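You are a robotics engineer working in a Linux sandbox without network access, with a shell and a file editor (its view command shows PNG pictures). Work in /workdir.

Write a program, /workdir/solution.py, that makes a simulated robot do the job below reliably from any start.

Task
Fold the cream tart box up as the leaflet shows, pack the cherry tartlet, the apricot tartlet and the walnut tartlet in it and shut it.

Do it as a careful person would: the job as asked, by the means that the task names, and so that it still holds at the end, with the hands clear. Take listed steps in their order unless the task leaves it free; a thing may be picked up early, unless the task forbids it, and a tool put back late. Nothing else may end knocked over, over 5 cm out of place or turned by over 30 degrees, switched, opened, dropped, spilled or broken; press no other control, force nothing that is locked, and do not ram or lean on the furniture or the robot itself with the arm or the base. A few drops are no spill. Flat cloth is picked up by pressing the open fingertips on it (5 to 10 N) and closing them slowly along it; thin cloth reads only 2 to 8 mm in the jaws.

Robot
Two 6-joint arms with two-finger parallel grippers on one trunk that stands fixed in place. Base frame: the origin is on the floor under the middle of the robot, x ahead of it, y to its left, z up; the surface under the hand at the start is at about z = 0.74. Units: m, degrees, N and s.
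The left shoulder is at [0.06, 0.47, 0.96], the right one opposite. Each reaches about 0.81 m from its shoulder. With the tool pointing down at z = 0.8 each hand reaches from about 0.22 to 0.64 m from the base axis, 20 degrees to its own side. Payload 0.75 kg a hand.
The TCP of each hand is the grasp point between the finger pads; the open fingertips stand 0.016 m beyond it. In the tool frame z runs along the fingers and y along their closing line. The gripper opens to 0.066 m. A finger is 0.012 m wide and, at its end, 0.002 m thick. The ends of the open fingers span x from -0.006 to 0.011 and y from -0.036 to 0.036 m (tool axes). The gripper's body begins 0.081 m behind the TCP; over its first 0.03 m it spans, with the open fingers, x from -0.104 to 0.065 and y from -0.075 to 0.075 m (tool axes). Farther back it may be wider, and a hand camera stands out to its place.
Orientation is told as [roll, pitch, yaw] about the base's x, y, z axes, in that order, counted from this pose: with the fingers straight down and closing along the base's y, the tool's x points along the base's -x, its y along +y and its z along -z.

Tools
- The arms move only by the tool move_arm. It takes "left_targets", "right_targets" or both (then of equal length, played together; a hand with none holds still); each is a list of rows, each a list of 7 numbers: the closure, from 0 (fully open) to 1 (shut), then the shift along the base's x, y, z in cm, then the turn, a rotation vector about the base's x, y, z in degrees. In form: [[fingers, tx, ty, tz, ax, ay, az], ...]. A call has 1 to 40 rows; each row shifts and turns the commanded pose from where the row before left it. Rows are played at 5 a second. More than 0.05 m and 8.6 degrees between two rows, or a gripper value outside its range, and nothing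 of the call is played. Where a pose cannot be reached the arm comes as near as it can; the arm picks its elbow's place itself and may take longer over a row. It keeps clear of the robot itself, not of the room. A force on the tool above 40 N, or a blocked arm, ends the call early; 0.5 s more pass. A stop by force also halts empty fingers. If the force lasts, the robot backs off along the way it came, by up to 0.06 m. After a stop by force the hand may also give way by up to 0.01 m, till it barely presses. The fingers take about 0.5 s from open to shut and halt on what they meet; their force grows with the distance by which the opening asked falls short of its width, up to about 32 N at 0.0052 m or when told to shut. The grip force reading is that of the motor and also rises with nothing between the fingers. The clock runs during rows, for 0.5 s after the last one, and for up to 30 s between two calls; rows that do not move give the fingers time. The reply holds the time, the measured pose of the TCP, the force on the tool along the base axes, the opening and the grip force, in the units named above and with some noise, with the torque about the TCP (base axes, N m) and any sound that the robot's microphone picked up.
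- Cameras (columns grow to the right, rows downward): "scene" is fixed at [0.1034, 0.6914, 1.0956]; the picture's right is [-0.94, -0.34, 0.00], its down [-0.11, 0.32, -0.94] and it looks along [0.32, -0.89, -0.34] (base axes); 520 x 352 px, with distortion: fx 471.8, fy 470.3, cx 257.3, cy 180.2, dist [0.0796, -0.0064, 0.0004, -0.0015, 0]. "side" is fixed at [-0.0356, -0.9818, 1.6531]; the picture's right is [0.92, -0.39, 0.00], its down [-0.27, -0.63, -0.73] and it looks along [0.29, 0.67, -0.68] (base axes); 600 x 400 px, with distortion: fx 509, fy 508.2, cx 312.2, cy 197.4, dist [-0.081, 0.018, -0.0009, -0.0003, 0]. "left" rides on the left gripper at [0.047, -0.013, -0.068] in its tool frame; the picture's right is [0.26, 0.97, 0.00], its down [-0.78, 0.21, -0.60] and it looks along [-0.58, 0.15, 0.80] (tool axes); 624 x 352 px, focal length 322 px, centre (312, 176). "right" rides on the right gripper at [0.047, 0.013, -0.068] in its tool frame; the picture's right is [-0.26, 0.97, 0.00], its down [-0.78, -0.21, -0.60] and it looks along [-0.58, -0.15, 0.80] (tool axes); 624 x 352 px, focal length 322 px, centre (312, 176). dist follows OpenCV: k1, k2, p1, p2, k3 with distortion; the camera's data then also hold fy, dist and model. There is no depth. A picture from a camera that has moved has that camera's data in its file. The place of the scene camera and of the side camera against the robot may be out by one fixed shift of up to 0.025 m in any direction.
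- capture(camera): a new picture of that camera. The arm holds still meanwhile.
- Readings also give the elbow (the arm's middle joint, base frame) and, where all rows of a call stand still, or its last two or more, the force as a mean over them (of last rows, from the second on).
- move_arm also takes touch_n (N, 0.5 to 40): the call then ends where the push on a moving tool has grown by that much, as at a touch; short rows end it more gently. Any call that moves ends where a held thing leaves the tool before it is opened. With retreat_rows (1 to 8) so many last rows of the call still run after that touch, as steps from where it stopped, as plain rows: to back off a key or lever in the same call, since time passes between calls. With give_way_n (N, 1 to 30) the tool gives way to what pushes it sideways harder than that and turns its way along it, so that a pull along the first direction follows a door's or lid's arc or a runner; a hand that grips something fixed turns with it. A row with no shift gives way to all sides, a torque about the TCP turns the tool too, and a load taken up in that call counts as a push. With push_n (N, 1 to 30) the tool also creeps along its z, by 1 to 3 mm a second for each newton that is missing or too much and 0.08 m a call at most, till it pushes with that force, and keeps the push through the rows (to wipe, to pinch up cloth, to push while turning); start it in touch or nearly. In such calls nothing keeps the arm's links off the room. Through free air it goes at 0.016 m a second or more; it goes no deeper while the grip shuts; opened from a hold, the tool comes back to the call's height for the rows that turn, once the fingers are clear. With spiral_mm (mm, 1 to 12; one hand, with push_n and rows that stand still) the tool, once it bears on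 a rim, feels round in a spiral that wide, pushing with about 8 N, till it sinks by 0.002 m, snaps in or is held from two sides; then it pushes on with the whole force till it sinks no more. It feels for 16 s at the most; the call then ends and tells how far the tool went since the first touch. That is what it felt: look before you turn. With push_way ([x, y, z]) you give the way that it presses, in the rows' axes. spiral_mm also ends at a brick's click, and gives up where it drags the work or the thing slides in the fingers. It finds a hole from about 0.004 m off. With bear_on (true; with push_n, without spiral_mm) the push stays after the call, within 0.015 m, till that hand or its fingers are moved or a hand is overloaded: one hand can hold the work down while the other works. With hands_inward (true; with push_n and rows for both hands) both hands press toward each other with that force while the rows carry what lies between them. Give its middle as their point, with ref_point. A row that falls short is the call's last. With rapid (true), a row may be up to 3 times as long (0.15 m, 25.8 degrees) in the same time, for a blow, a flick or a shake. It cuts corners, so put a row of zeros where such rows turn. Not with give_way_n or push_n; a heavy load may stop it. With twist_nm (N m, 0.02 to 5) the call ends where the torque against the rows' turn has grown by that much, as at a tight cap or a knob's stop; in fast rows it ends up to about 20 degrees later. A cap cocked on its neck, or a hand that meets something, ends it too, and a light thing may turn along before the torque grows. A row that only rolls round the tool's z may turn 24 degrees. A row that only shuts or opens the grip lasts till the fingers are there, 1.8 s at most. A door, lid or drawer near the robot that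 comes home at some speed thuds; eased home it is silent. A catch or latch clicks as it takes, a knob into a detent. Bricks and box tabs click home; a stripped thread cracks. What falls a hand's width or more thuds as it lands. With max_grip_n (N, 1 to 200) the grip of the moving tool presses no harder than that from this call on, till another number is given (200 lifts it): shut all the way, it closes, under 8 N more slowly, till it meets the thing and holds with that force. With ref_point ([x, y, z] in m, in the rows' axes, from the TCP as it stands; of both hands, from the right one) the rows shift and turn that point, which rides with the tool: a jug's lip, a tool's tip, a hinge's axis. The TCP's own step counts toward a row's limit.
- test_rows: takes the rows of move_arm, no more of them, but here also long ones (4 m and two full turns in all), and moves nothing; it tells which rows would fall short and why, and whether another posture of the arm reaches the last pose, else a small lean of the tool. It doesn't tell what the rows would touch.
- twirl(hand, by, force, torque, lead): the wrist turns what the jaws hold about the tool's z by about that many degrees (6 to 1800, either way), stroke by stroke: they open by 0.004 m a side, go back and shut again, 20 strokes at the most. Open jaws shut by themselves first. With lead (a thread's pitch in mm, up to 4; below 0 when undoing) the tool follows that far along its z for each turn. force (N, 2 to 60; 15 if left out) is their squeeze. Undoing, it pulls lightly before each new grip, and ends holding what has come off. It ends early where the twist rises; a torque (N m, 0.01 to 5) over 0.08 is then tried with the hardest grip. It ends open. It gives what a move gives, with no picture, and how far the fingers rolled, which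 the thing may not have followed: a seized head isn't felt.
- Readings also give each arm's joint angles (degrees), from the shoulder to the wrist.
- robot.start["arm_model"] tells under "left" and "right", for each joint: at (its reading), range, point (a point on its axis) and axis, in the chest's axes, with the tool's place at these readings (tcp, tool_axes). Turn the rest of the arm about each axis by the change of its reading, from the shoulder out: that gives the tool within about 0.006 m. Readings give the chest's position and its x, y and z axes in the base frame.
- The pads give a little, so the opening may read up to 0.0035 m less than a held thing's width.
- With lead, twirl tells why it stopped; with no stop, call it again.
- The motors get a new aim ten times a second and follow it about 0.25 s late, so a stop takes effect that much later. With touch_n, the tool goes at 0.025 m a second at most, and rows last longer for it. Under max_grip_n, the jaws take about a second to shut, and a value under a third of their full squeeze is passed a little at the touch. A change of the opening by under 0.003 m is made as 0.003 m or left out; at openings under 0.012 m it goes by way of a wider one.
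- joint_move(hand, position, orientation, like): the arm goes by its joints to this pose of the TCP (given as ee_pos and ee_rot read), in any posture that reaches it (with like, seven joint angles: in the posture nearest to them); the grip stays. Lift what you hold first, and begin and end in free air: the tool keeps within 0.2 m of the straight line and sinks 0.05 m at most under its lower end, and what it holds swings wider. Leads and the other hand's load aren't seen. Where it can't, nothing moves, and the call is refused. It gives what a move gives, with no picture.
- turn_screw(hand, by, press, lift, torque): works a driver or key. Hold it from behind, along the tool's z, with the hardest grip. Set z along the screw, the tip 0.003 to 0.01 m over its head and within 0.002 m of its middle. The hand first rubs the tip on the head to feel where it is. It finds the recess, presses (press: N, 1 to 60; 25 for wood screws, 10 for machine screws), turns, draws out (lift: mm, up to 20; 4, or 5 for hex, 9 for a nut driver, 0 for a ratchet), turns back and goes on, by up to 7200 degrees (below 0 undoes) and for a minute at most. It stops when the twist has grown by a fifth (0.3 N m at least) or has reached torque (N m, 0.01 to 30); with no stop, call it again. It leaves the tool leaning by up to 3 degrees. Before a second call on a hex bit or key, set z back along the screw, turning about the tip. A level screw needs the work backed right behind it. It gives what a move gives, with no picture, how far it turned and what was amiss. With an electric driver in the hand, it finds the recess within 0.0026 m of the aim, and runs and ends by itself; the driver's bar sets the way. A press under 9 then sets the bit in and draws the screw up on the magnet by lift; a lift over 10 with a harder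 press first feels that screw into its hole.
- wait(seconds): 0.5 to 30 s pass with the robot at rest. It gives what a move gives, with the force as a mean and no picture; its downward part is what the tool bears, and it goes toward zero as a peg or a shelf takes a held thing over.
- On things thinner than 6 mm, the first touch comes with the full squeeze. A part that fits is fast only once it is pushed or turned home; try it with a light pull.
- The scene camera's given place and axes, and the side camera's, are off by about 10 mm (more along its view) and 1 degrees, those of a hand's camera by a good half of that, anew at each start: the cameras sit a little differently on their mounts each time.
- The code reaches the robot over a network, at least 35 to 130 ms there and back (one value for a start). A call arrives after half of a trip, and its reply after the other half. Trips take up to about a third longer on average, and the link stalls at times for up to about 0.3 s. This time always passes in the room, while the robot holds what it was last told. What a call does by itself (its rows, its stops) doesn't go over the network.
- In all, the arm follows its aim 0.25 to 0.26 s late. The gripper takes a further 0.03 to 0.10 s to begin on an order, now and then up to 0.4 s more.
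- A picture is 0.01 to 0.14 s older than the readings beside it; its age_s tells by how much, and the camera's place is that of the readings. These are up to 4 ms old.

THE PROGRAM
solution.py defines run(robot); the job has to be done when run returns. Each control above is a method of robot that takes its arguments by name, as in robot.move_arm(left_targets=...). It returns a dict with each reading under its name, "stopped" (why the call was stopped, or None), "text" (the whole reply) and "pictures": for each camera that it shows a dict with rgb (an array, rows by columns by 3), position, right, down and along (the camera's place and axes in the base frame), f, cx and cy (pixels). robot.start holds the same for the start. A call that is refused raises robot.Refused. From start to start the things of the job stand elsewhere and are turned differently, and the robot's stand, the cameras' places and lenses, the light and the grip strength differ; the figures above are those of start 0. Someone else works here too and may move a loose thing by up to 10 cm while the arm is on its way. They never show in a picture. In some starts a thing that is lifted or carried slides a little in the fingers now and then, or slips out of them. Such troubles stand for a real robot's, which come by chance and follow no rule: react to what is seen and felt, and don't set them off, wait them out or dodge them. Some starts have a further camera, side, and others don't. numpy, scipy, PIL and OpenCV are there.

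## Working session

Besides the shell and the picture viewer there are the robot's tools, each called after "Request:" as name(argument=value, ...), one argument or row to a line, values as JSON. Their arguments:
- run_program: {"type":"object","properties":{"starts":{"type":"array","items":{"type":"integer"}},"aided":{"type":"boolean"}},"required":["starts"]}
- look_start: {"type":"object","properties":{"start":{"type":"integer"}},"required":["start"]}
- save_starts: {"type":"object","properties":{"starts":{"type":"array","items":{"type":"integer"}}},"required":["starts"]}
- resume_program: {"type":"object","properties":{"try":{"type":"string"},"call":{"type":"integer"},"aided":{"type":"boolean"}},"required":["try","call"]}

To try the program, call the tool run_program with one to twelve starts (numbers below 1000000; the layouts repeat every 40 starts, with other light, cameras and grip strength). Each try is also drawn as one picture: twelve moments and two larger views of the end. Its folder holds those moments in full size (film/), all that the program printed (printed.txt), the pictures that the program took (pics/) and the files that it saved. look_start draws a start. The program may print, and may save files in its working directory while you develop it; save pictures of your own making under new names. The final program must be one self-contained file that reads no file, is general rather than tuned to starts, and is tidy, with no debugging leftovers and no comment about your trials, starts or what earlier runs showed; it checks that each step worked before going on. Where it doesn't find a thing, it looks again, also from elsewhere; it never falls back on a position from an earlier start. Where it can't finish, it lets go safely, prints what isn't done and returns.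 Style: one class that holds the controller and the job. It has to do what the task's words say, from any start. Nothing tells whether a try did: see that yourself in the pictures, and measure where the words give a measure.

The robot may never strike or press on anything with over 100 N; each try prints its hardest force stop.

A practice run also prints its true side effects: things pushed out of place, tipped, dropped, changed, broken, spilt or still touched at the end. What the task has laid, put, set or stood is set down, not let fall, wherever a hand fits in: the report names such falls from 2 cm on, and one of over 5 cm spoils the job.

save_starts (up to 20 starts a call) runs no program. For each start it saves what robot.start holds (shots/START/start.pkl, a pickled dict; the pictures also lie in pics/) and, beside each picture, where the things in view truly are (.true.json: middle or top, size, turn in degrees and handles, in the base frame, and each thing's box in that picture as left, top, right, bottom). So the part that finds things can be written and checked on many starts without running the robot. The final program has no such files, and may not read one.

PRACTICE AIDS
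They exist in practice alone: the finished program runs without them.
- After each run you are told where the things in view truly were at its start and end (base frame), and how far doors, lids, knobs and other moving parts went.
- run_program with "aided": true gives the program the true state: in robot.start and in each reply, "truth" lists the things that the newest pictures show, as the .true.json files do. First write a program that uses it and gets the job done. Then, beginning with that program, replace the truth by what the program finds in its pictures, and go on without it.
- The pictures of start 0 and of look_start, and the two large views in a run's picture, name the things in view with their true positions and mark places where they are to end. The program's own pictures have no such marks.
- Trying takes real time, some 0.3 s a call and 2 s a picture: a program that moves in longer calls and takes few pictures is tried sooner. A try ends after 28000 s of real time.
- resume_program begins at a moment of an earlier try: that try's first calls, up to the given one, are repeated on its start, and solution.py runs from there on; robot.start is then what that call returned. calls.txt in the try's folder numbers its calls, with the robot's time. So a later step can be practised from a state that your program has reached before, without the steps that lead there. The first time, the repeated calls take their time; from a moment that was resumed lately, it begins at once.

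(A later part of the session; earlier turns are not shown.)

```bash
cd /workdir && head -c 29000 src/g_job*
```

```text
    # ------------------------------------------------------------------ the job: sides and ears

    def get_bearings(self):
        """Find the blank, learn both arms' errors on it, and map what else stands on the table."""
        self.park(LEFT)
        self.doubt[BOX, BOX] = np.diag([0.2, 0.2, 0.6]) ** 2
        for guess in ((0.38, -0.15), (0.42, -0.28), (0.34, -0.02)):
            self.state[BOX] = *guess, 0
            if self.look_at(RIGHT, self.box_point(), X, 0.34, reach=0.22):
                break
        else:
            raise RuntimeError('the blank is not to be seen')
        views = [self.view]
        for hand, places in ((RIGHT, ((60, -200, X, 0.24, 0.08), (0, 60, Y, 0.26, 0.15), (-40, -140, Y, 0.1, 0.05))),
                             (LEFT, ((0, 90, -Y, 0.28, 0.12), (20, 260, -Y, 0.33, 0.14), (0, 140, -Y, 0.08, 0.22)))):
            for u, v, facing, height, aside in places:
                if not self.look_at(hand, self.box_point(u, v), facing, height, aside):
                    self.survey(hand)
                views.append(self.view)
            self.park(hand)
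        self.map_table(views)

    def at_edge(self, side, lean=-6.0, outside=8.0, force=(0, 0), gap=None, rows=2):
        """The outer fingertip on the table beside a flat side's ear, the inner one near the slit behind the ear."""
        crease = self.crease(side + ' side', PINCH_AT[side])
        return self.astride(crease, (48.5 + outside, -0.5), lean, 47, 1, gap, force, rows)

    def side_station(self, side):
        crease = self.crease(side + ' side', BEND_AT[side])
        work = [(RIGHT, self.at_edge(side, lean, outside)) for lean, outside in ((-6, 8), (-14, -14), (10, -6), (24, -9), (37, -15))]
        work += [(RIGHT, self.astride(crease, polar(33, 88 + lean), lean, 3)) for lean in (10, 22, 34, 47)]
        work += [(RIGHT, self.astride(crease, (57, 0), -8, 66, 1))]
        if side == 'near':
            return self.station((0.405, -0.23, -10), work)
        yaw = np.degrees(self.state[2])
        pinch = self.arms[RIGHT].points[1][:2] + polar(0.47, np.clip(yaw + 30, 22, 40))
        return self.station((*pinch - polar(0.174, yaw - 41), yaw), work, swing=0)

    def pinch_up(self, side):
        """Start a side off the table: one fingertip presses into the slit, the other squeezes the ear's edge,
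        and the hand rolls over the first. To free that again, the hand rolls back over the other, set on the ear."""
        def rolled(lean, press, gap=0, rows=4):
            return self.astride(crease, (1.5 + outside, 0), lean, gap or 45, -1, gap, (0, -press), rows)

        self.come_down(RIGHT, self.aim(RIGHT, lambda: self.at_edge(side), 0.04 * Z))
        crease = self.crease(side + ' side', PINCH_AT[side])
        self.go(RIGHT, self.at_edge(side, force=(0, -2), rows=3))
        for force in ((-1, -1), (-2, 0), (-3, 1.5), (-4, 3)):
            self.go(RIGHT, self.at_edge(side, outside=-6, force=force, rows=3), hold=1)
            outside = ((self.true_pose(RIGHT)[0] - crease.point) @ crease.out + self.gap(RIGHT) / 2) / MM - 48.5
            if outside < -3:
                break
        self.go(RIGHT, self.at_edge(side, -3, outside, (-1, -8)), self.at_edge(side, -2.5, outside, (0, -20)), hold=2)
        self.go(RIGHT, self.at_edge(side, -2, outside, (0, -20), 0, 5), max_grip_n=17)
        self.expect(side + ' side', 12, 7)
        peak = 33 if side == 'far' else 43
        for lean, press, seconds in ((6, 21, 0), (17, 19, 0), (peak - 7, 17, 4), (peak, 15, 6)):
            self.go(RIGHT, rolled(lean, press), hold=1)
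            if self.gap(RIGHT) < 0.038:
                self.lift_off(RIGHT)
                raise RuntimeError('the ear slipped from the fingertips')
            if seconds:
                self.pause(seconds)
        if side == 'far':
            self.go(RIGHT, rolled(24, 10), rolled(24, 0, 53, 3))
        else:
            self.go(RIGHT, rolled(peak, 3, 53, 5), rolled(peak, 2, 33), rolled(4, 5, 33, 7),
                    self.astride(crease, (34.5 + outside, 2), -13, 33, 1, force=(0, -8)),
                    self.astride(crease, (32 + outside, 18), -13, 33, 1))
        self.lift_off(RIGHT, 0.025)
        self.expect(side + ' side', 18, 5)

    def bend_side(self, side):
        """Grip a started side by its faces, bend it past upright and hold it there till it has set."""
        def on_faces(slope, lean, gap=0, rows=2):
            skew = np.radians(slope - lean)
            width = max(2.0, depth / np.tan(skew) + 3 / np.sin(skew) - 0.1 * depth)
            tip = polar(50.4, slope) + polar(1.5, slope - 90) - polar(depth, 90 + lean) - polar(0.1 * depth, lean)
            return self.astride(crease, tip, lean, width, 1, gap, rows=rows)

        def around():
            edge = polar(50.4, self.angle(name))
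            return self.astride(self.crease(name, BEND_AT[side]), edge + (9, -min(edge[1], 20)), -8, 66, 1)

        name, peak = side + ' side', 135
        wide = self.aim(RIGHT, around, 0.05 * Z)
        start, crease = self.angle(name), self.crease(name, BEND_AT[side])
        if start < STARTED:
            raise RuntimeError('the %s still lies flat' % name)
        depth = min(polar(50.4, start)[1], 20) - 1
        self.come_down(RIGHT, wide, 0.012)
        self.expect(name, 45, 20)
        self.go(RIGHT, wide, on_faces(start, -8, None, 4),
                *[on_faces(slope, np.interp(slope, [20, 55, 95, 135], [-7, 0, 12, 47]))
                  for slope in np.linspace(start + 7, peak, 8)], max_grip_n=25)
        self.check_card(RIGHT)
        self.pause(8)
        self.go(RIGHT, *[on_faces(slope, slope - 90, rows=3) for slope in (110, SET * peak + 3)])
        self.expect(name, SET * peak, 10)

    def fold_side(self, side):
        flat = self.angle(side + ' side') < STARTED
        self.bring_box(self.side_station(side), 0.018 if flat else 0.03)
        if flat:
            self.pinch_up(side)
        self.bend_side(side)
        self.carry_box(RIGHT, self.side_station('near') if side == 'far' else self.ear_station())
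        self.let_go(RIGHT)
        self.survey(RIGHT, side + ' side', v=-30)

    def on_ear(self, name, angle):
        """The jaws from above on an ear that is bent by this angle."""
        side, end = 1 if 'far' in name else -1, 1 if 'front' in name else -1
        ahead, inward = polar(1, angle)
        way = self.box_axes() @ (-side * inward, end * ahead, 0)
        return pose(self.box_point(97.5 * side, 88.2 * end, 28.5) + 0.036 * way, hand_axes(Z, -side * way), 0.034)

    def ear_station(self):
        work = [(LEFT, self.pressing(LEFT, u, 175, 40)) for u in (-55, 55)]
        work += [(RIGHT, self.on_ear(name, 0)) for name in PANELS if name.endswith(' ear')]
        return self.station((0.36, -0.23, 0), work)

    def roll_in(self, name, holding, peak):
        """Grip a panel where `holding` says for each angle, bend it to `peak` and let it set."""
        def ready():
            return holding(self.angle(name))

        goal = self.aim(RIGHT, ready, -0.055 * ready().axes[:, 2])
        self.go(RIGHT, shifted(goal, -0.04 * goal.axes[:, 2], 2), shifted(goal, rows=3), hold=1, free=True)
        self.grip_card(RIGHT, goal, 22)
        there = np.linspace(self.angle(name), peak, 2 + int(abs(peak - self.angle(name)) / 6))[1:]
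        back = np.linspace(peak, SET * peak, 11)[1:]
        self.expect(name, 50, 25)
        self.go(RIGHT, *[shifted(holding(angle), gap=0.0005) for angle in there])
        self.check_card(RIGHT)
        self.pause(8)
        self.go(RIGHT, *[shifted(holding(angle), gap=0.0005) for angle in back])
        self.expect(name, SET * peak, 12)
        self.let_go(RIGHT, 0.02)

    def fold_ears(self, side):
        names = [name for name in (side + ' front ear', side + ' back ear') if self.angle(name) < EAR_IN]
        self.bring_box(self.ear_station(), 0.025)
        self.hold_down(LEFT, -55 if side == 'far' else 55, 175, 40)
        for name in names:
            self.roll_in(name, lambda angle: self.on_ear(name, angle), 147)
        self.lift_off(LEFT, 0.08)
        self.expect(side + ' side', self.angle(side + ' side'), 5)
        self.survey(RIGHT, *names)

    # ------------------------------------------------------------------ the job: the front wall

    def at_front(self, place, lean, width=0, finger=0, gap=None, force=(0, 0), rows=3, along=0):
        return self.astride(self.crease('front wall', along, X), place, lean, width, finger, gap, force, rows)

    def front_station(self, *leans):
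        """A place for the box where the left hand can get under the front wall, and stand on it with these leans."""
        slope = self.angle('front wall')
        work = [(RIGHT, self.on_far_side()), (LEFT, self.at_front((28, 30), -45, 44, 1, along=45))]
        work += [(LEFT, self.at_front((2, 12), lean, 20 - lean, 1)) for lean in (-28, *leans)]
        if slope < 42:
            work.append((LEFT, self.at_front((62, -1), -43, 66, 1)))
        return self.station((0.32, -0.115, 0), work)

    def start_front_wall(self):
        """Tilt the box by its far side, slip a finger under the front wall and bend that up."""
        def under(place, force=(0, 0), rows=3):
            return self.at_front(place, -50, 50, 1, force=force, rows=rows, along=20)

        self.park(LEFT)
        self.take_far_side()
        self.carry_box(RIGHT, self.front_station())
        self.go(LEFT, self.aim(LEFT, lambda: under((120, 25)), 0.05 * Z), free=True)
        held, axes = self.here(RIGHT), self.box_axes()
        self.go(RIGHT, pose(held.tip + axes @ (0.003, 0, 0.044), turn(axes[:, 0], 6.5) @ turn(axes[:, 1], 8) @ held.axes, rows=6),
                hold=2)
        self.check_card(RIGHT)
        self.expect('front wall', 25, 15)
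        self.go(LEFT, under((78, 22)), hold=1)
        self.go(RIGHT, shifted(held, rows=6), shifted(held, rows=3, force=-10 * Z))
        self.go(LEFT, *[under(polar(82, slope) + polar(2, slope - 90), polar(2, slope + 100)) for slope in (25, 40, 55, 70)])
        self.pause(4)
        self.go(LEFT, under(polar(84, 35), rows=5), under((125, 40)))
        self.let_go(RIGHT)
        self.park(RIGHT)
        self.expect('wall top', 4, 2.5)
        self.expect('inner wall', 4, 2.5)
        self.survey(LEFT, 'front wall', v=90)

    def crease_wall_top(self):
        """Press the front wall flat with one hand, and bend the inner wall up over that with the other."""
        def lifting(wall, slope, push=0, clear=(0, 0), rows=3):
            place = polar(50, wall) + polar(31, slope) + polar(2, slope - 90) + clear
            return self.at_front(place, -45, 44, 1, force=polar(push, slope + 90), rows=rows, along=45)

        def flattening(wall, press=0, above=0):
            return self.at_front(polar(34, wall) + (0, 2.5 + above), 36, force=(0, -press), along=-5)

        self.bring_box(self.front_station(), 0.03)
        start = self.angle('front wall')
        self.go(LEFT, self.aim(LEFT, lambda: lifting(start, start, clear=polar(39, start) + (3, -5)), 0.03 * Z),
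                lifting(start, start, clear=(3, -5)), hold=1, free=True)
        self.travel(RIGHT, flattening(start, above=40), self.headroom())
        self.go(RIGHT, flattening(start, above=6), hold=1, free=True, max_grip_n=200)
        self.move({RIGHT: [flattening(start / 2, 3), flattening(0, 10), flattening(0, 22)],
                   LEFT: [lifting(start / 2, 30), lifting(0, 32, 2), lifting(0, 34, 3)]})
        self.expect('front wall', 10, 6)
        self.expect('wall top', 50, 20)
        self.go(LEFT, *[lifting(0, slope, 4, rows=4) for slope in (45, 65, 88, 108)])
        self.pause(8)
        self.go(LEFT, lifting(0, 62, rows=5), lifting(0, 62, clear=(25, 25)))
        self.lift_off(RIGHT, 0.07)
        self.survey(RIGHT, 'front wall', v=90)

    def roll_front_wall(self):
        """Stand the front wall up and roll the inner wall over the ears, while the other hand holds the base.

        Where the flat wall keeps the box too far off for the last of the roll, this only sets the wall half up."""
        def scooping(slope, push=3):
            return self.at_front(polar(41, slope) + polar(1.5, slope - 90), -43 - 0.15 * slope, 66, 1,
                                 force=polar(push, slope + 95), rows=4)

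        def rolling(wall, roll, lean, force, width=None, gap=None):
            tip = polar(50, wall) + polar(6.9, wall + min(roll - 5, 88)) + polar(35.1, wall + roll - 3.6)
            outward = polar(1, wall - 90)
            width = width or (1.5 - tip @ outward) / (polar(1, lean) @ outward)
            return self.at_front(tip, lean, width, -1, gap, force, 4)

        def around():
            slope = self.angle('front wall')
            if slope < 42:
                return self.at_front((72, 16), -43, 66, 1)
            return self.at_front(polar(50, slope) + (10, -8), -22, 66, 1)

        place = self.front_station(3)
        halfway = self.cramped and self.angle('front wall') < 42
        self.bring_box(self.front_station() if halfway else place)
        self.hold_down(RIGHT, 0, -32, 30, 22)
        self.go(LEFT, self.aim(LEFT, around, 0.06 * Z), free=True)
        start = self.angle('front wall')
        if start < 42:
            self.go(LEFT, self.at_front((62, -1), -43, 66, 1, force=(0, -2)), hold=1)
            self.go(LEFT, self.at_front((41, -1), -44, 66, 1, force=(-1, -1)), hold=1)
        for name, degrees, spread in (('front wall', 55, 15), ('wall top', 54, 2.8), ('inner wall', 35, 18)):
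            self.expect(name, degrees, spread)
        self.go(LEFT, *[scooping(slope) for slope in (15, 35, 55, 72, 86) if slope > min(start, 80)], max_grip_n=200)
        self.go(LEFT, *[rolling(*values) for values in (
            (87, 58, -55, (-3, 0)), (87, 75, -50, (-2, -1)), (88, 95, -45, (-1, -4)), (88, 110, -43, (-1, -6)),
            (88, 125, -38, (-1, -5)), (88, 144, -28, (-1, -2)))])
        self.pause(8)
        if halfway:
            self.go(LEFT, rolling(85, 120, -38, (0, 0)), scooping(70, 0), scooping(50, 0), around())
            self.lift_off(LEFT, 0.07)
        else:
            self.go(LEFT, rolling(88, 160, -15, (-1, -2)), rolling(89, 178, -3, (0, -2), 10, 0), hold=4)
            self.lock_wall()
        self.lift_off(RIGHT, 0.1)
        self.park(RIGHT)
        for name in ('far side', 'near side', 'far front ear', 'near front ear'):
            self.expect(name, 87, 2.8)
        self.survey(LEFT, 'front wall', v=40)

    def lock_wall(self):
        """Squeeze the doubled wall low down, and lift it so that its tabs ride over the base to their slots."""
        for _ in range(3):
            for height in (20, 25, 30):
                if self.gap(LEFT) > DOUBLED:
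                    self.go(LEFT, self.at_front((1.5, height), 0, 14, 1, 0, (0, 2)), hold=2)
            self.go(LEFT, self.at_front((1.5, 18), 0, 10, 1, 0))
            width = self.gap(LEFT) / MM + 8
            self.go(LEFT, self.at_front((3, 18), -2, width, 1), self.at_front((3, 8), -2, width + 2, 1), hold=1)
            self.go(LEFT, self.at_front((1.5, 8), 1, 10, 1, 0), hold=5)
            if self.gap(LEFT) < DOUBLED:
                break
        else:
            raise RuntimeError('the inner wall does not come home')
        for name, degrees in (('front wall', 90), ('wall top', 80), ('inner wall', 99)):
            self.expect(name, degrees, 2.5)
        ahead = self.box_axes()[:, 1]
        self.state[:2] += ahead[:2] * ((self.true_pose(LEFT)[0] - self.on_front_wall().tip) @ ahead)
        self.go(LEFT, self.at_front((-3.4, 8), 0, 30), self.at_front((-3.4, 70), 0, 30), free=True)
        self.touched()

    def press_tabs(self):
        """Press on the doubled wall till its tabs click into their slots; if they do not, squeeze it again."""
        def on_top(along=0):
            axes = self.box_axes()
            return pose(self.box_point(along, 86, 54), hand_axes(axes @ np.r_[0, polar(1, 84)], -axes[:, 1]), OPEN)

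        self.bring_box(self.front_station(3), 0.03)
        self.park(RIGHT)
        for along in (0, 40, -40):
            goal = self.aim(LEFT, lambda: on_top(along), 0.06 * Z + 0.03 * Y)
            self.come_down(LEFT, goal, 0.008)
            for press in (8, 18, 28):
                self.go(LEFT, shifted(goal, 0, 3, -press * Z), hold=1)
            self.lift_off(LEFT)
            if self.is_locked():
                return
        self.hold_down(RIGHT, 0, -32, 30, 22)
        self.take_front_wall()
        self.lock_wall()
        self.lift_off(RIGHT, 0.1)

    def is_locked(self):
        return self.heard.count('click') > 1

    # ------------------------------------------------------------------ the job: the lid

    def on_front_wall(self):
        return self.at_front((-3.4, 24), 0, gap=40)

    def take_front_wall(self):
        goal = self.aim(LEFT, self.on_front_wall, 0.055 * Z, 0.1)
        self.go(LEFT, shifted(goal, 0.04 * Z), goal, hold=1, free=True)
        self.grip_card(LEFT, goal, 200)

    def behind_lid(self, place, lean=-45, width=66, force=(0, 0), rows=3):
        return self.astride(self.crease('back wall', 0, X), place, lean, width, 1, None, force, rows)

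    def lid_station(self):
        flat = self.state.copy()
        self.state[[PANELS['back wall'].index, PANELS['lid'].index]] = np.radians([42, 12])
        work = [(LEFT, goal) for goal in (self.at_front((0, 24), 0, 40), *[self.on_tartlet(self.box_point(*spot), 28, 0) for spot in SPOTS])]
        work += [(RIGHT, self.on_wing(name, angle)) for name in ('far wing', 'near wing') for angle in (0, 75, 150)]
        place = self.station((0.335, -0.07, 0), work + [(RIGHT, self.on_flap(108, 0))])
        self.state = flat
        return place

    def raise_lid(self):
        """Tilt the box by its front wall, slip a finger under the lid and bend the back wall up with it."""
        self.take_front_wall()
        self.carry_box(LEFT, self.lid_station())
        self.go(RIGHT, self.aim(RIGHT, lambda: self.behind_lid((285, 20)), 0.07 * Z), free=True)
        held, crease = self.here(LEFT), self.crease('front wall', 0, X)
        tilt = turn(crease.along, -17)
        self.go(LEFT, pose(crease.point + tilt @ (held.tip - crease.point) + 0.002 * Z, tilt @ held.axes, rows=5), hold=2)
        self.go(RIGHT, self.behind_lid((238, 16)), hold=1)
        self.move({LEFT: [shifted(held, rows=8, force=-3 * Z)], RIGHT: [self.behind_lid((238, 20), rows=8)]})
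        self.let_go(LEFT)
        self.expect('back wall', 4, 2)
        self.hold_down(LEFT, 0, 30, 25)
        self.expect('back wall', 42, 17)
        self.expect('lid', 12, 6)
        self.go(RIGHT, *[self.behind_lid(polar(236, slope) + polar(2, slope - 90), np.interp(slope, [30, 90], [-45, -25]),
                                         np.interp(slope, [30, 70], [66, 30]), polar(1, slope + 90))
                         for slope in (15, 30, 50, 70, 85, 100, 108, 116)])
        self.pause(8)
        self.go(RIGHT, self.behind_lid(polar(240, 93), -25, 30), self.behind_lid(polar(240, 70), -35, 30),
                self.behind_lid(polar(240, 50), -40), self.behind_lid(polar(240, 40)), self.behind_lid(polar(290, 40)))
        for name in ('flap', 'far wing', 'near wing'):
            self.expect(name, self.angle(name), 2.5)
        self.survey(RIGHT, 'back wall', 'lid', v=-130)

    def on_wing(self, name, angle):
        crease = self.crease(name, 135, -Y)
        way = crease.plane @ polar(1, angle)
        return pose(crease.point + 0.027 * way, hand_axes(crease.along + 0.4 * way, way if 'far' in name else -way), 0.045)

    def on_flap(self, angle, start):
        """The jaws on the flap, bent from `start` to this angle, with the lid drawn down to give the wrist room."""
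        hinge, slope = self.crease('back wall', 0, X), self.angle('back wall') + self.angle('lid')
        goal = self.astride(self.crease('flap', 0, X), polar(20, angle), angle - 90, gap=45)
        lower = turn(hinge.along, np.interp(angle - start, [0, 60], [0, slope - 36]))
        return pose(hinge.point + lower @ (goal.tip - hinge.point), lower @ goal.axes, goal.gap)

    def fold_on_lid(self, name):
        if self.here(LEFT).force[2] > -5:
            self.hold_down(LEFT, 0, 30, 25, height=0.1)
        start, wall = self.angle(name), self.angle('back wall')
        if name == 'flap':
            self.roll_in(name, lambda angle: self.on_flap(angle, start), 108)
            wall = 38 - self.angle('lid')
        else:
            self.roll_in(name, lambda angle: self.on_wing(name, angle), 151)
            self.expect('flap', self.angle('flap') - 3, 4)
        self.expect('back wall', wall, 5)
        self.expect('lid', self.angle('lid'), 2.8)
        self.survey(RIGHT, name, v=-130)
        if name == 'flap':
            self.lift_off(LEFT, 0.08)
            self.park(RIGHT)

    # ------------------------------------------------------------------ the job: packing and shutting

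    def in_box(self, point):
        return np.all(np.abs((point - self.box_point()) @ self.box_axes())[:2] < 0.09)

    def lean_to_reach(self, point):
        """The lean toward its shoulder that the left hand needs at a point on the table."""
        distance = np.linalg.norm((point - self.arms[LEFT].points[1])[:2])
        return np.degrees(np.arcsin(np.clip((distance - REACH + 0.01) / HAND, 0.3, 0.65)))

    def on_tartlet(self, foot, lean=0, gap=OPEN):
        """The left jaws on a tartlet that stands at this point, leaning by so much or as much as reach requires."""
        back = (self.arms[LEFT].points[1] - foot) * (1, 1, 0)
        if np.linalg.norm(back) < 0.48:
            back = Y if self.in_box(foot) else np.r_[polar(1, np.interp(foot[0], (0.23, 0.31), (25, 90))), 0]
        back = unit(back)
        up, aside = polar(1, max(lean, self.lean_to_reach(foot)))
        return pose(foot + 0.005 * Z, hand_axes(aside * back + up * Z, -back), gap)

    def find_tartlet(self):
        """Bring the left hand over a tartlet that is not yet in the box, and return the tartlet's middle."""
        for x, y in ((0.42, 0.2), (0.3, 0.24), (0.56, 0.2), (0.42, 0.02), (0.42, 0.36)):
            self.look_at(LEFT, np.array([x, y, TABLE]), X, 0.32, reach=0)
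            for middle in sorted(self.tartlets_in_view(), key=self.lean_to_reach, reverse=True):
                for _ in range(3 * (not self.in_box(middle))):
                    goal = self.on_tartlet(middle)
                    self.travel(LEFT, shifted(goal, 0.065 * Z + 0.03 * goal.axes[:, 0]), 0.07)
                    self.look(LEFT)
                    near = sorted(self.tartlets_in_view(), key=lambda point: np.linalg.norm(point - middle))
                    if not near or self.in_box(near[0]):
                        break
                    if np.linalg.norm(near[0] - middle) < 0.012:
                        return near[0]
                    middle = near[0]
        raise RuntimeError('no tartlet is to be seen outside the box')

    def count_tartlets(self):
        self.survey(LEFT, v=10)
        self.packed = [middle for middle in self.tartlets_in_view() if self.in_box(middle)]

    def pack_tartlet(self):
        spot = max(SPOTS, key=lambda spot: min(
            [0.05] + [np.linalg.norm(self.box_point(*spot) - middle) for middle in self.packed]))
        middle = self.find_tartlet()
        lean = max(self.lean_to_reach(middle), self.lean_to_reach(self.box_point(*spot)))
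        goal = self.on_tartlet(middle, lean)
        self.come_down(LEFT, goal, 0.025)
        self.go(LEFT, shifted(goal, rows=3), hold=1)
        self.go(LEFT, shifted(goal, gap=0), hold=7, max_grip_n=5)
        goal = self.on_tartlet(self.box_point(*spot), lean, 0)
        self.travel(LEFT, shifted(goal, 0.03 * Z), 0.08)
        if self.gap(LEFT) < 0.03:
            raise RuntimeError('the tartlet is not in the hand')
        self.come_down(LEFT, goal)
        self.go(LEFT, shifted(goal, rows=3), hold=1)
        self.go(LEFT, shifted(goal, gap=0.06), hold=2)
        self.go(LEFT, shifted(goal, 0.08 * Z, 3, gap=0.06), free=True, max_grip_n=200)
        self.count_tartlets()

    def shut_lid(self):
        """Push the lid over against one hand, tuck the flap in against the other, and press the lid home."""
        def across(place, lean, gap, force=(0, 0)):
            crease = self.crease('back wall', 0, X)
            return pose(crease.point + crease.plane @ place * MM, hand_axes(crease.plane @ polar(1, 90 + lean), crease.out),
                        gap, crease.plane @ force, 4)

        def pushing(wall, lid, clear=0, push=1.5, up=135):
            outward = polar(1, wall + lid - 90)
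            return across(polar(50, wall) + polar(up, wall + lid) + (4 + clear) * outward,
                          np.clip(wall + lid - 105, -62, -50), 0.05, -push * outward)

        def on_lid(length, slope):
            return np.array([-183.2, 50]) + polar(length, slope)

        def tucking(slope, flap, down, push=0, clear=0):
            corner = on_lid(172.4, slope)
            low = corner + polar(down, slope - flap) + polar(2, slope - flap + 90)
            lean = slope - np.degrees(np.arcsin((2.5 + (corner - low) @ polar(1, slope + 90)) / 42))
            force = polar(push, slope - flap - 90) + (0, -2 * (push > 0))
            return self.at_front(low + (0.3 * clear, clear), lean, 42, 1, force=force, rows=5)

        self.travel(LEFT, self.at_front((25, 60), -45), 0.1)
        self.go(LEFT, self.at_front((12, 42), -45), hold=1, free=True, max_grip_n=200)
        self.go(LEFT, self.at_front((3.5, 42), -45), hold=1)
        wall, lid = self.angle('back wall'), self.angle('lid')
        self.travel(RIGHT, pushing(wall, lid, 25, 0, 215), self.headroom())
        self.go(RIGHT, pushing(wall, lid, 25, 0, 140), hold=1)
        self.go(RIGHT, *[pushing(*bends) for bends in ((40, 13), (55, 15), (72, 20), (88, 27), (90, 38), (90, 48), (90, 58))
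                         if sum(bends) > wall + lid], pushing(90, 66))
        self.go(LEFT, self.at_front((50, 70), -45), self.at_front((45, 130), -35, 42), tucking(24, 62, 32, clear=12), hold=1, free=True)
        self.go(LEFT, tucking(23, 62, 32), hold=1)
        self.go(RIGHT, across((-90, 125), -50, OPEN), across((25, 80), -35, OPEN), across((12, 28), -35, OPEN), hold=1, free=True)
        self.go(RIGHT, across((4, 28), -35, OPEN), hold=1)
        for values in ((20, 80, 30, 1), (18, 95, 28, 2), (16, 103, 27, 2.5), (12, 101, 23, 2.5), (8, 97, 17, 3)):
            self.go(LEFT, tucking(*values))
        for slope, width, press in ((7, 42, 3), (5, 66, 4), (2, 66, 6), (0, 66, 7)):
            self.go(LEFT, self.at_front(on_lid(138, slope) + polar(2.5, slope + 90), -8, width, -1, force=(0, -press), rows=4))
        self.pause(8)
        self.lift_off(LEFT, 0.1)
        self.go(RIGHT, across((40, 60), -35, OPEN), free=True)
        for name, degrees, spread in (('back wall', 88, 2.5), ('lid', 85, 12), ('flap', 85, 15), ('far wing', 90, 1), ('near wing', 90, 1)):
            self.expect(name, degrees, spread)
        self.park(RIGHT)
        self.survey(LEFT, 'lid', v=40)

    def persist(self, what, done, attempt, *arguments):
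        """Try a step till it is seen to be done."""
        for number in range(TRIES):
            if done():
                return
            self.retrying = number > 0
            try:
                attempt(*arguments)
            except (RuntimeError, self.robot.Refused) as trouble:
                print('While trying to %s: %s.' % (what, trouble))
                self.withdraw()
                self.survey(RIGHT, *[name for name in PANELS if PANELS[name].parent and self.spread(name) > 5])
                self.packed = [middle for middle in self.tartlets_in_view() if self.in_box(middle)]
                self.park(RIGHT)
        if not done():
            raise RuntimeError('could not ' + what)

    def steps(self):
        def bent(degrees, *names):
            return lambda: min(map(self.angle, names)) > degrees

        for side in ('far', 'near'):
            yield 'raise the %s side' % side, bent(70, side + ' side'), self.fold_side, side
        for side in ('far', 'near'):
            yield 'turn the %s ears in' % side, bent(EAR_IN, side + ' front ear', side + ' back ear'), self.fold_ears, side
        yield 'raise the front wall', bent(20, 'front wall'), self.start_front_wall
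        yield 'crease the wall top', lambda: self.angle('wall top') + self.angle('inner wall') > 35, self.crease_wall_top
        yield 'roll the inner wall over', bent(75, 'front wall', 'inner wall'), self.roll_front_wall
        yield 'lock the tabs', self.is_locked, self.press_tabs
        yield 'raise the lid', bent(30, 'back wall'), self.raise_lid
        for name, degrees in (('far wing', 82), ('near wing', 82), ('flap', 50)):
            yield 'fold the %s in' % name, bent(degrees, name), self.fold_on_lid, name
        for count in (1, 2, 3):
            yield 'pack tartlet %d' % count, lambda count=count: len(self.packed) >= count, self.pack_tartlet
  
```

```bash
cd /workdir && tail -c 600 src/g_job.py; cat src/d_box.py src/e_eyes.py
```

```text
75, 'front wall', 'inner wall'), self.roll_front_wall
        yield 'lock the tabs', self.is_locked, self.press_tabs
        yield 'raise the lid', bent(30, 'back wall'), self.raise_lid
        for name, degrees in (('far wing', 82), ('near wing', 82), ('flap', 50)):
            yield 'fold the %s in' % name, bent(degrees, name), self.fold_on_lid, name
        for count in (1, 2, 3):
            yield 'pack tartlet %d' % count, lambda count=count: len(self.packed) >= count, self.pack_tartlet
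        yield 'shut the lid', lambda: self.angle('back wall') + self.angle('lid') > 176, self.shut_lid

    # ------------------------------------------------------------------ the box's shape

    def frames(self, state=None):
        """For each panel, the rotation and the shift that carry it from the flat blank to where it is."""
        state = self.state if state is None else state
        axes = np.cross([panel.out for panel in PANELS.values()], Z)
        axes[0] = Z
        rotations = from_vector(axes * state[2:CREASES.stop, None])
        shifts = np.tile([*state[:2], TABLE], (len(PANELS), 1))
        for panel in list(PANELS.values())[1:]:
            parent, bend = PANELS[panel.parent].number, rotations[panel.number]
            shifts[panel.number] = shifts[parent] + rotations[parent] @ (panel.crease - bend @ panel.crease)
            rotations[panel.number] = rotations[parent] @ bend
        return rotations, shifts

    def angle(self, name):
        return np.degrees(self.state[PANELS[name].index])

    def spread(self, name):
        return np.degrees(np.sqrt(self.doubt[PANELS[name].index, PANELS[name].index]))

    def expect(self, name, degrees, spread):
        """Take a crease to be bent about so far, till a picture tells better."""
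        index = PANELS[name].index
        self.doubt[index], self.doubt[:, index] = 0, 0
        self.state[index], self.doubt[index, index] = np.radians(degrees), np.radians(spread) ** 2

    def touched(self):
        """Allow for the box having slid a little."""
        self.doubt[BOX, BOX] += np.diag([0.008, 0.008, 0.05]) ** 2

    def box_axes(self):
        return from_vector(self.state[2] * Z)

    def box_point(self, u=0, v=0, z=0):
        """A point in mm from the middle of the box's base, with z from the table."""
        return np.r_[self.state[:2], TABLE] + self.box_axes() @ np.array([u, v, z]) * MM

    def box_points(self, frames=None):
        """Points along the edges of all panels."""
        rotations, shifts = (part[EDGES.owner] for part in frames or self.frames())
        return np.einsum('nij,nj->ni', rotations, EDGES.point) + shifts

    def crease(self, name, along=0.0, facing=Y):
        """A panel's crease, at so many mm along it from its point. `facing` (blank axes) tells which way is along."""
        panel = PANELS[name]
        rotation, shift = (part[PANELS[panel.parent].number] for part in self.frames())
        return SimpleNamespace(point=shift + rotation @ (panel.crease + facing * along * MM), along=rotation @ facing,
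                               out=rotation @ panel.out, plane=rotation @ np.column_stack([panel.out, Z]))

    @staticmethod
    def astride(crease, place, lean, width=0, finger=0, gap=None, force=(0, 0), rows=3):
        """A pose with the jaws across a crease, leaning inward by `lean`.

        `place` (mm outward and up from the crease) is that of the outer (1) or inner (-1) fingertip or of
        the point between them (0) when the jaws stand `width` apart."""
        middle = np.array(place) - finger * polar(width / 2, lean)
        return pose(crease.point + crease.plane @ middle * MM, hand_axes(crease.plane @ polar(1, 90 + lean), crease.along),
                    (width if gap is None else gap) * MM, crease.plane @ force, rows)

    @staticmethod
    def cast(frames, origin, rays):
        """How many ray lengths away each ray meets the box, and whether it meets a cream face there."""
        rotations, shifts = (part[SLABS.owner] for part in frames)
        normals = np.einsum('sij,skj->ski', rotations, SLABS.normal)
        room = SLABS.offset + np.einsum('ski,si->sk', normals, shifts - origin)
        slope = (rays @ normals.reshape(-1, 3).T).reshape(-1, *room.shape) + 1e-12
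        reach = room / slope
        enter = np.where(slope < 0, reach, -np.inf)
        first = enter.max(2)
        first[(first < 0) | (first > np.where(slope > 0, reach, np.inf).min(2))] = np.inf
        ray, slab = np.arange(len(rays)), first.argmin(1)
        return first[ray, slab], np.isfinite(first[ray, slab]) & SLABS.card[slab, enter[ray, slab].argmax(1)]

    # ------------------------------------------------------------------ seeing

    @staticmethod
    def in_picture(camera, points, along):
        """Edge points as pixels, with the edge's normal there and the pixels it moves by for each metre (`pull`)."""
        local = (points - camera.place) @ camera.axes
        sheet = np.cross(local, along @ camera.axes)
        sheet /= np.maximum(np.linalg.norm(sheet[:, :2], axis=1, keepdims=True), 1e-12)
        return SimpleNamespace(point=points, pixel=project(camera, points), normal=sheet[:, :2],
                               pull=sheet @ camera.axes.T * camera.focal / np.maximum(local[:, 2:], 1e-3))

    @staticmethod
    def find_steps(image, edges, reach):
        """How many pixels along each edge's normal the image falls most steeply, and by how much it falls."""
        offsets = either_way(min(np.max(reach), 40) + 2, 0.5)
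        values = sample(image, edges.pixel[:, None] + offsets[:, None] * edges.normal[:, None])
        fall, offsets = np.nan_to_num(values[:, :-4] - values[:, 4:]), offsets[3:-3]
        before, here, after = fall[:, :-2], fall[:, 1:-1], fall[:, 2:]
        peaks = here * (here >= before) * (here >= after)
        best = np.arange(len(fall)), np.argmax(peaks * np.maximum(1 - (offsets / reach[:, None]) ** 2 / 1.5, 0), 1)
        between = (before - after)[best] / np.minimum((before - 2 * here + after)[best], -1e-6)
        return offsets[best[1]] + 0.25 * np.clip(between, -1, 1), peaks[best] * (np.abs(offsets[best[1]]) <= reach)

    def fit_mount(self, hand, picture):
        """Find how the camera sits on the hand from where its picture shows the open fingers."""
        tcp, axes = self.read_pose(hand)
        given = axes.T @ np.column_stack([picture['right'], picture['down'], picture['along']])
        mount = SimpleNamespace(place=axes.T @ (picture['position'] - tcp), axes=from_vector(to_vector(given)),
                                focal=picture['f'], centre=np.array([picture['cx'], picture['cy']]))
        dark = -np.sqrt(picture['rgb'].astype(np.float32).mean(2))
        smooth = cv2.GaussianBlur(dark, (0, 0), 1.2)
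        normal = self.in_picture(mount, FINGER_EDGES.point, FINGER_EDGES.along).normal
        error = np.zeros(6)
        for reach, step, width in ((15, 1.5, 4), (2, 0.5, 2)):
            trials = error[:3] + lattice(*[either_way(reach, step) * MM] * 3)
            pixels = project(mount, FINGER_EDGES.point - trials[:, None])
            fall = sample(smooth, pixels - width * normal) - sample(smooth, pixels + width * normal)
            error[:3] = trials[np.argmax(np.nansum(np.clip(fall, -1, 2.5), 1))]
        mount.place = mount.place + error[:3]
        prior = np.diag([140.0] * 3 + [100.0] * 3) ** 2
        for reach in (4, 4, 3, 2, 2, 1.5, 1.5, 1.5):
            edges = self.in_picture(mount, FINGER_EDGES.point, FINGER_EDGES.along)
            offset, fall = self.find_steps(dark, edges, np.full(len(normal), reach))
            slopes = -np.c_[edges.pull, np.cross(edges.point - mount.place, edges.pull)]
            weighted = slopes.T * np.clip((fall - 0.7) / 1.5, 0, 1) ** 2 / np.hypot(1, offset / 0.3)
            change = np.linalg.solve(weighted @ slopes + prior, weighted @ offset - prior @ error)
            error += change
            mount.place, mount.axes = mount.place + change[:3], from_vector(change[3:]) @ mount.axes
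        fingers = np.zeros(dark.shape, np.uint8)
        for sign in (-1, 1):
            corners = [(x, sign * (33 + y), 16 - up) for up in (0, 62)
                       for x in (-0.4 - 0.4 * up, 9.1 + 0.25 * up) for y in (0.08 * up, 3 + 0.45 * up)]
            cv2.fillConvexPoly(fingers, cv2.convexHull(np.int32(project(mount, np.array(corners) * MM))), 1)
        mount.fingers = cv2.dilate(fingers, np.ones((7, 7), np.uint8))
        self.mounts[hand] = mount

    def camera(self, view, state):
        """The camera that took a view, according to an estimate."""
        mount = self.mounts[view.hand]
        tip, axes = self.true_pose(view.hand, view.joints, state[ARM[view.hand]])
        axes = from_vector(state[JITTER][3:]) @ axes
        return SimpleNamespace(place=tip + state[JITTER][:3] + axes @ (mount.place - TIP), axes=axes @ mount.axes,
                               focal=mount.focal, centre=mount.centre)

    def photograph(self, hand):
        """A picture by an open hand: `cream` is high on card, `tint` holds warmth and brightness; NaN on the robot."""
        picture = self.call('capture', camera=hand)['pictures'][hand]
        if hand not in self.mounts:
            self.fit_mount(hand, picture)
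        view = SimpleNamespace(hand=hand, joints=self.joints(hand))
        camera, hidden = self.camera(view, self.state), self.mounts[hand].fingers.copy()
        other = LEFT if hand == RIGHT else RIGHT
        tip, axes = self.true_pose(other)
        elbow, _, wrist = self.forward(other, self.joints(other))[3][2:5]
        half = self.gap(other) / 2 / MM
        balls = [(tip + axes @ (x, sign * y, -up) * MM, radius * MM) for sign in (-1, 1) for x, y, up, radius in (
            (0, half, 5, 12), (0, half + 6, 28, 20), (0, half + 12, 62, 30), (0, 45, 115, 42), (-65, 0, 130, 42))]
        balls += [(wrist + share * (end - wrist), 0.05) for end in (elbow, (tip + wrist) / 2)
                  for share in np.linspace(0, 1, 7)]
        for middle, radius in balls:
            depth = (middle - camera.place) @ camera.axes[:, 2]
            if depth > 0.5 * np.linalg.norm(middle - camera.place):
                size = camera.focal * radius * np.linalg.norm(middle - camera.place) / depth ** 2
                cv2.circle(hidden, np.int32(project(camera, middle)).tolist(), int(size), 1, -1)
        logs = np.log(cv2.GaussianBlur(picture['rgb'].astype(np.float32), (0, 0), 0.7) + 6)
        logs[hidden > 0] = np.nan
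        red, green, blue = logs.transpose(2, 0, 1)
        view.cream, view.tint = 3.5 * (green - red) + blue - 0.75 * green, (red - blue, green.copy())
        return view

    def outline(self, view, state, panels):
        """The points of these panels' edges where the view should show card on one side and none on the other."""
        frames, camera = self.frames(state), self.camera(view, state)
        edges = self.in_picture(camera, self.box_points(frames), np.einsum('nij,nj->ni', frames[0][EDGES.owner], EDGES.along))
        beside = edges.pixel[:, None] + np.array([[-3], [3]]) * edges.normal[:, None]
        scale = np.linalg.norm(edges.pull, axis=1)
        chosen = np.flatnonzero(panels[EDGES.owner] & np.isfinite(sample(view.cream, beside)).all(1) & (scale < 1e4))
        rays, across = edges.point[chosen] - camera.place, 1.2 * edges.pull[chosen] / scale[chosen, None] ** 2
        reach, card = self.cast(frames, camera.place, np.vstack([rays, rays - across, rays + across]))
        card = card.reshape(3, -1).astype(int)
        sign = (card[1] - card[2]) * (reach[:len(rays)] > 0.998)
        chosen, sign = chosen[sign != 0], sign[sign != 0, None]
        return SimpleNamespace(point=edges.point[chosen], pixel=edges.pixel[chosen], normal=sign * edges.normal[chosen],
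                               pull=sign * edges.pull[chosen], scale=scale[chosen], owner=EDGES.owner[chosen],
                               crease=EDGES.crease[chosen], count=len(chosen), camera=camera, frames=frames)

    def slide_to_fit(self, view, state, panels, reach, swing, step):
        """The estimate with the box shifted and turned to where its outline fits the view best."""
        edges = self.outline(view, state, panels)
        if edges.count < 10:
            return state
        some = slice(None, None, 1 + edges.count // 200)
        middle, across = np.r_[state[:2], TABLE], 0.8 * step * unit(edges.pull[some])
        shifts = lattice(either_way(reach, step), either_way(reach, step), [0])
        yaws, scores = either_way(np.radians(swing), step / 0.17), []
        for yaw in yaws:
            inside, outside = (sample(view.cream, project(
                edges.camera, (edges.point[some] + side * across - middle) @ from_vector(yaw * Z).T
                + middle + shifts[:, None])) for side in (-1, 1))
            scores.append(np.nansum(np.clip((inside - outside) / 0.45, -1, 1), 1)
                          - 3 * (shifts ** 2).sum(1) / reach ** 2 - 3 * (yaw / yaws[-1]) ** 2)
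        yaw, shift = np.unravel_index(np.argmax(scores), (len(yaws), len(shifts)))
        state = state.copy()
        state[BOX] += [*shifts[shift, :2], yaws[yaw]]
        return state

    def bend_to_fit(self, view, state, doubt, panel, panels):
        """The best fit of these panels to the view, of those with one crease bent to each angle that looks likely."""
        spread, moved = np.sqrt(doubt[panel.index, panel.index]), panels & CHAINS[:, panel.number]
        length = np.max((EDGES.point[moved[EDGES.owner]] - panel.crease) @ panel.out)
        lowest = 0 if panel.parent == 'base' else -0.3
        angles = np.unique(np.maximum(self.state[panel.index] + either_way(2.5 * spread, 0.0018 / length), lowest))
        trials = np.tile(state, (len(angles), 1))
        trials[:, panel.index] = angles
        scores = -0.5 * ((angles - self.state[panel.index]) / spread) ** 2
        for number, trial in enumerate(trials):
            edges = self.outline(view, trial, moved)
            if edges.count:
                fall = self.find_steps(view.cream, edges, np.maximum(0.0015 * edges.scale, 1.2))[1]
                scores[number] += np.sum(np.clip(fall / 0.25, 0, 1) - 0.45)
        fits = []
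        while len(fits) < 4 and np.isfinite(scores.max()):
            best = scores.argmax()
            scores[max(best - 2, 0):best + 3] = -np.inf
            fits.append(self.refine(view, trials[best], doubt, panels, (3.5, 2.5, 1.5)))
        return max(fits, key=lambda fit: fit.score)

    def slopes(self, view, state, edges):
        """How many pixels each edge point moves by for each unit of each figure of the estimate."""
        def turning(middle):
            return np.cross(edges.point - middle, edges.pull)

        slopes = np.zeros((edges.count, len(state)))
        slopes[:, :2] = edges.pull[:, :2]
        for panel in PANELS.values():
            rotation, shift = (part[panel.number] for part in edges.frames)
            axis = rotation @ np.cross(panel.out, Z) if panel.parent else Z
            slopes[:, panel.index] = CHAINS[edges.owner, panel.number] * (turning(shift + rotation @ panel.crease) @ axis)
        tcp, axes, jacobian, _ = self.forward(view.hand, view.joints + state[ARM[view.hand]][:6])
        slopes[:, JITTER] = -np.c_[edges.pull, turning(tcp + axes @ TIP)]
        slopes[:, ARM[view.hand]] = -np.c_[np.c_[edges.pull, turning(tcp)] @ jacobian, edges.pull, edges.pull @ axes]
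        return slopes

    def refine(self, view, state, doubt, panels, reaches):
        """Kalman update of the estimate by the edges found within ever smaller reaches (mm) of a first guess."""
        fit = SimpleNamespace(state=state, doubt=doubt, found=np.zeros(len(PANELS)), sought=np.zeros(len(PANELS)))
        for reach in reaches:
            edges = self.outline(view, fit.state, panels)
            if edges.count < 5:
                break
            window = np.maximum(reach * MM * edges.scale, 2.0)
            offset, fall = self.find_steps(view.cream, edges, window)
            slopes = self.slopes(view, fit.state, edges)
            noise = np.hypot(1.0, np.where(edges.crease, 0.0016, 0.0008) * edges.scale)
            trust, miss = np.clip((fall - 0.1) / 0.15, 0, 1) / noise ** 2, 0 * offset
            for _ in range(4):
                weighted = slopes.T * trust / (1 + (miss / (0.3 * window)) ** 2)
                fit.doubt = np.linalg.solve(np.eye(len(state)) + doubt @ weighted @ slopes, doubt)
                state = self.state + fit.doubt @ weighted @ (offset + slopes @ (fit.state - self.state))
                miss = offset - slopes @ (state - fit.state)
            fit.state = state
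            fit.found = np.bincount(edges.owner, (fall > 0.12) & (np.abs(miss) < 0.75 * window), len(PANELS))
            fit.sought = np.bincount(edges.owner, minlength=len(PANELS))
        fit.share = fit.found.sum() / max(fit.sought.sum(), 1)
        change = fit.state - self.state
        fit.score = fit.found.sum() - 0.6 * fit.sought.sum() - 0.25 * change @ np.linalg.solve(doubt, change)
        return fit

    def match(self, view, reach=0.0):
        """Fit the estimate to a view. With `reach`, the box may lie that far from where it is thought to."""
        state, doubt = self.state, self.doubt.copy()
        spread = np.sqrt(np.diag(doubt))
        unsure = np.r_[False, spread[CREASES] > np.radians(SURE)]
        sure = ~CHAINS[:, unsure].any(1)
        if reach:
            doubt[BOX, BOX] += np.diag([reach, reach, 0.5]) ** 2
            for share in (1, 0.25):
                state = self.slide_to_fit(view, state, sure, share * reach, share * 40, 0.011)
        if spread[ARM[view.hand]][3:6].max() > 0.02:
            reaches = (24, 18, 12, 8, 5, 3, 2)
        else:
            state, reaches = self.slide_to_fit(view, state, sure, 0.021, 7, 0.003), (4, 3, 2)
        fit = self.refine(view, state, doubt, sure, reaches)
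        for panel in PANELS.values():
            if unsure[panel.number]:
                unsure[panel.number] = False
                fit = self.bend_to_fit(view, fit.state, doubt, panel, ~CHAINS[:, unsure].any(1))
        fit = self.refine(view, fit.state, doubt, ~unsure, (3, 2, 1.5))
        for panel in list(PANELS.values())[1:]:
            moved = CHAINS[:, panel.number]
            if fit.share > 0.5 and fit.found[moved].sum() < 0.85 * fit.sought[moved].sum() - 4:
                wider = doubt.copy()
                wider[panel.index, panel.index] += np.radians(12) ** 2
                other = self.bend_to_fit(view, fit.state, wider, panel, ~unsure)
                if min(other.score - fit.score, other.found.sum() - fit.found.sum()) > 4:
                    fit, doubt = other, wider
        return fit

    def look(self, hand, reach=0.0):
        """Update the estimate by a new picture, and tell whether the picture agreed with it."""
        view = self.view = self.photograph(hand)
        self.state[JITTER], self.doubt[JITTER], self.doubt[:, JITTER] = 0, 0, 0
        self.doubt[JITTER, JITTER] = np.diag(JITTER_SPREAD ** 2)
        self.doubt[ARM[hand], ARM[hand]] += np.diag(ARM_DRIFT ** 2)
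        fit = self.match(view)
        if reach and fit.share < 0.85:
            fit = max(fit, self.match(view, reach), key=lambda one: one.score)
        view.fit = fit
        jumped = np.linalg.norm((fit.state - self.state)[:2]) > 0.012
        lenient = not reach and (self.retrying or any(arm.closure > 0.9 for arm in self.arms.values()))
        if fit.share < (0.4 if lenient else 0.6) or fit.found.sum() < (50 if reach and (jumped or fit.share < 0.9) else 12):
            return not reach and fit.sought.sum() < 20
        self.state, self.doubt = fit.state, (fit.doubt + fit.doubt.T) / 2
        return True

    def from_above(self, view, height):
        """A view's `tint` on the table's grid, for things of this height."""
        camera = self.camera(view, np.r_[self.state[:JITTER.start], view.fit.state[JITTER]])
        cells = np.dstack([GRID, np.full(GRID.shape[:2], TABLE + height)])
        steep = unit(camera.place - cells)[..., 2] > 0.6
        return np.where(steep, [sample(image, project(camera, cells)) for image in view.tint], np.nan)

    def map_table(self, views):
        """Find the table's near edge, and how far each cell is from anything that is neither wood nor the blank."""
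        blank = np.zeros(GRID.shape[:2], np.uint8)
        for panel in PANELS.values():
            corners = np.array([self.box_point(*corner / MM)[:2] for corner in panel.outline])
            cv2.fillConvexPoly(blank, np.int32((corners - GRID[0, 0]) / CELL)[:, ::-1].copy(), 1)
        maps = [self.from_above(view, 0.003) for view in views]
        for hand in HANDS:
            card = np.hstack([one[:, blank > 0] for one, view in zip(maps, views) if view.hand == hand])
            self.card_tint[hand] = np.nanmedian(card, 1)[:, None, None]
        warmth, light = np.stack([one - self.card_tint[view.hand] for one, view in zip(maps, views)], 1)
        wood = (warmth > 0.05) & (warmth < 0.75) & (light > -0.85)
        seen = np.isfinite(warmth) & (cv2.dilate(blank, np.ones((7, 7))) == 0)
        pairs = seen[:, 6:] & seen[:, :-6]
        steps = pairs & (sum(np.abs(tint[:, 6:] - tint[:, :-6]) for tint in (warmth, light)) > 0.3)
        lines = GRID[:-6, 0, 0][2 * steps.sum((0, 2)) > np.maximum(pairs.sum((0, 2)), 60)]
        self.table_edge = lines[lines < 0.31].max(initial=0.18)
        taken = (2 * (wood & seen).sum(0) < seen.sum(0)) & (GRID[..., 0] > self.table_edge + 0.012)
        taken = cv2.morphologyEx(np.uint8(taken), cv2.MORPH_OPEN, np.ones((4, 4)))
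        for contour in cv2.findContours(taken, cv2.RETR_EXTERNAL, cv2.CHAIN_APPROX_SIMPLE)[0]:
            cv2.drawContours(taken, [contour], -1, int(cv2.contourArea(contour) > 150), -1)
        taken = cv2.morphologyEx(taken, cv2.MORPH_CLOSE, np.ones((25, 25)))
        self.clearance = CELL * (cv2.distanceTransform(1 - taken, cv2.DIST_L2, 5)
                                 - cv2.distanceTransform(taken, cv2.DIST_L2, 5))

    def tartlets_in_view(self):
        """The middles of the golden discs of a tartlet's size that the last picture shows."""
        golden = (self.from_above(self.view, 0.017) - self.card_tint[self.view.hand])[0]
        seen, golden = np.float32(np.isfinite(golden)), np.float32(np.clip(np.nan_to_num(golden), 0, 0.8))
        radius = np.hypot(*np.meshgrid(*[either_way(0.036, CELL)] * 2))

        def mean(inner, outer):
            ring = np.float32((radius >= inner) & (radius < outer))
            area = cv2.filter2D(seen, -1, ring, borderType=cv2.BORDER_CONSTANT)
            total = cv2.filter2D(golden, -1, ring, borderType=cv2.BORDER_CONSTANT)
            return np.where(area > 0.6 * ring.sum(), total / np.maximum(area, 1), np.nan)

        crust = mean(0.015, 0.026)
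        score = np.nan_to_num(np.where(crust > 0.5, crust - mean(0.026, 0.035), 0))
        found = []
        while score.max() > 0.25:
            middle = GRID[np.unravel_index(score.argmax(), score.shape)]
            score[np.linalg.norm(GRID - middle, axis=2) < 0.042] = 0
            found.append(np.r_[middle, TABLE + 0.005])
        return found
```

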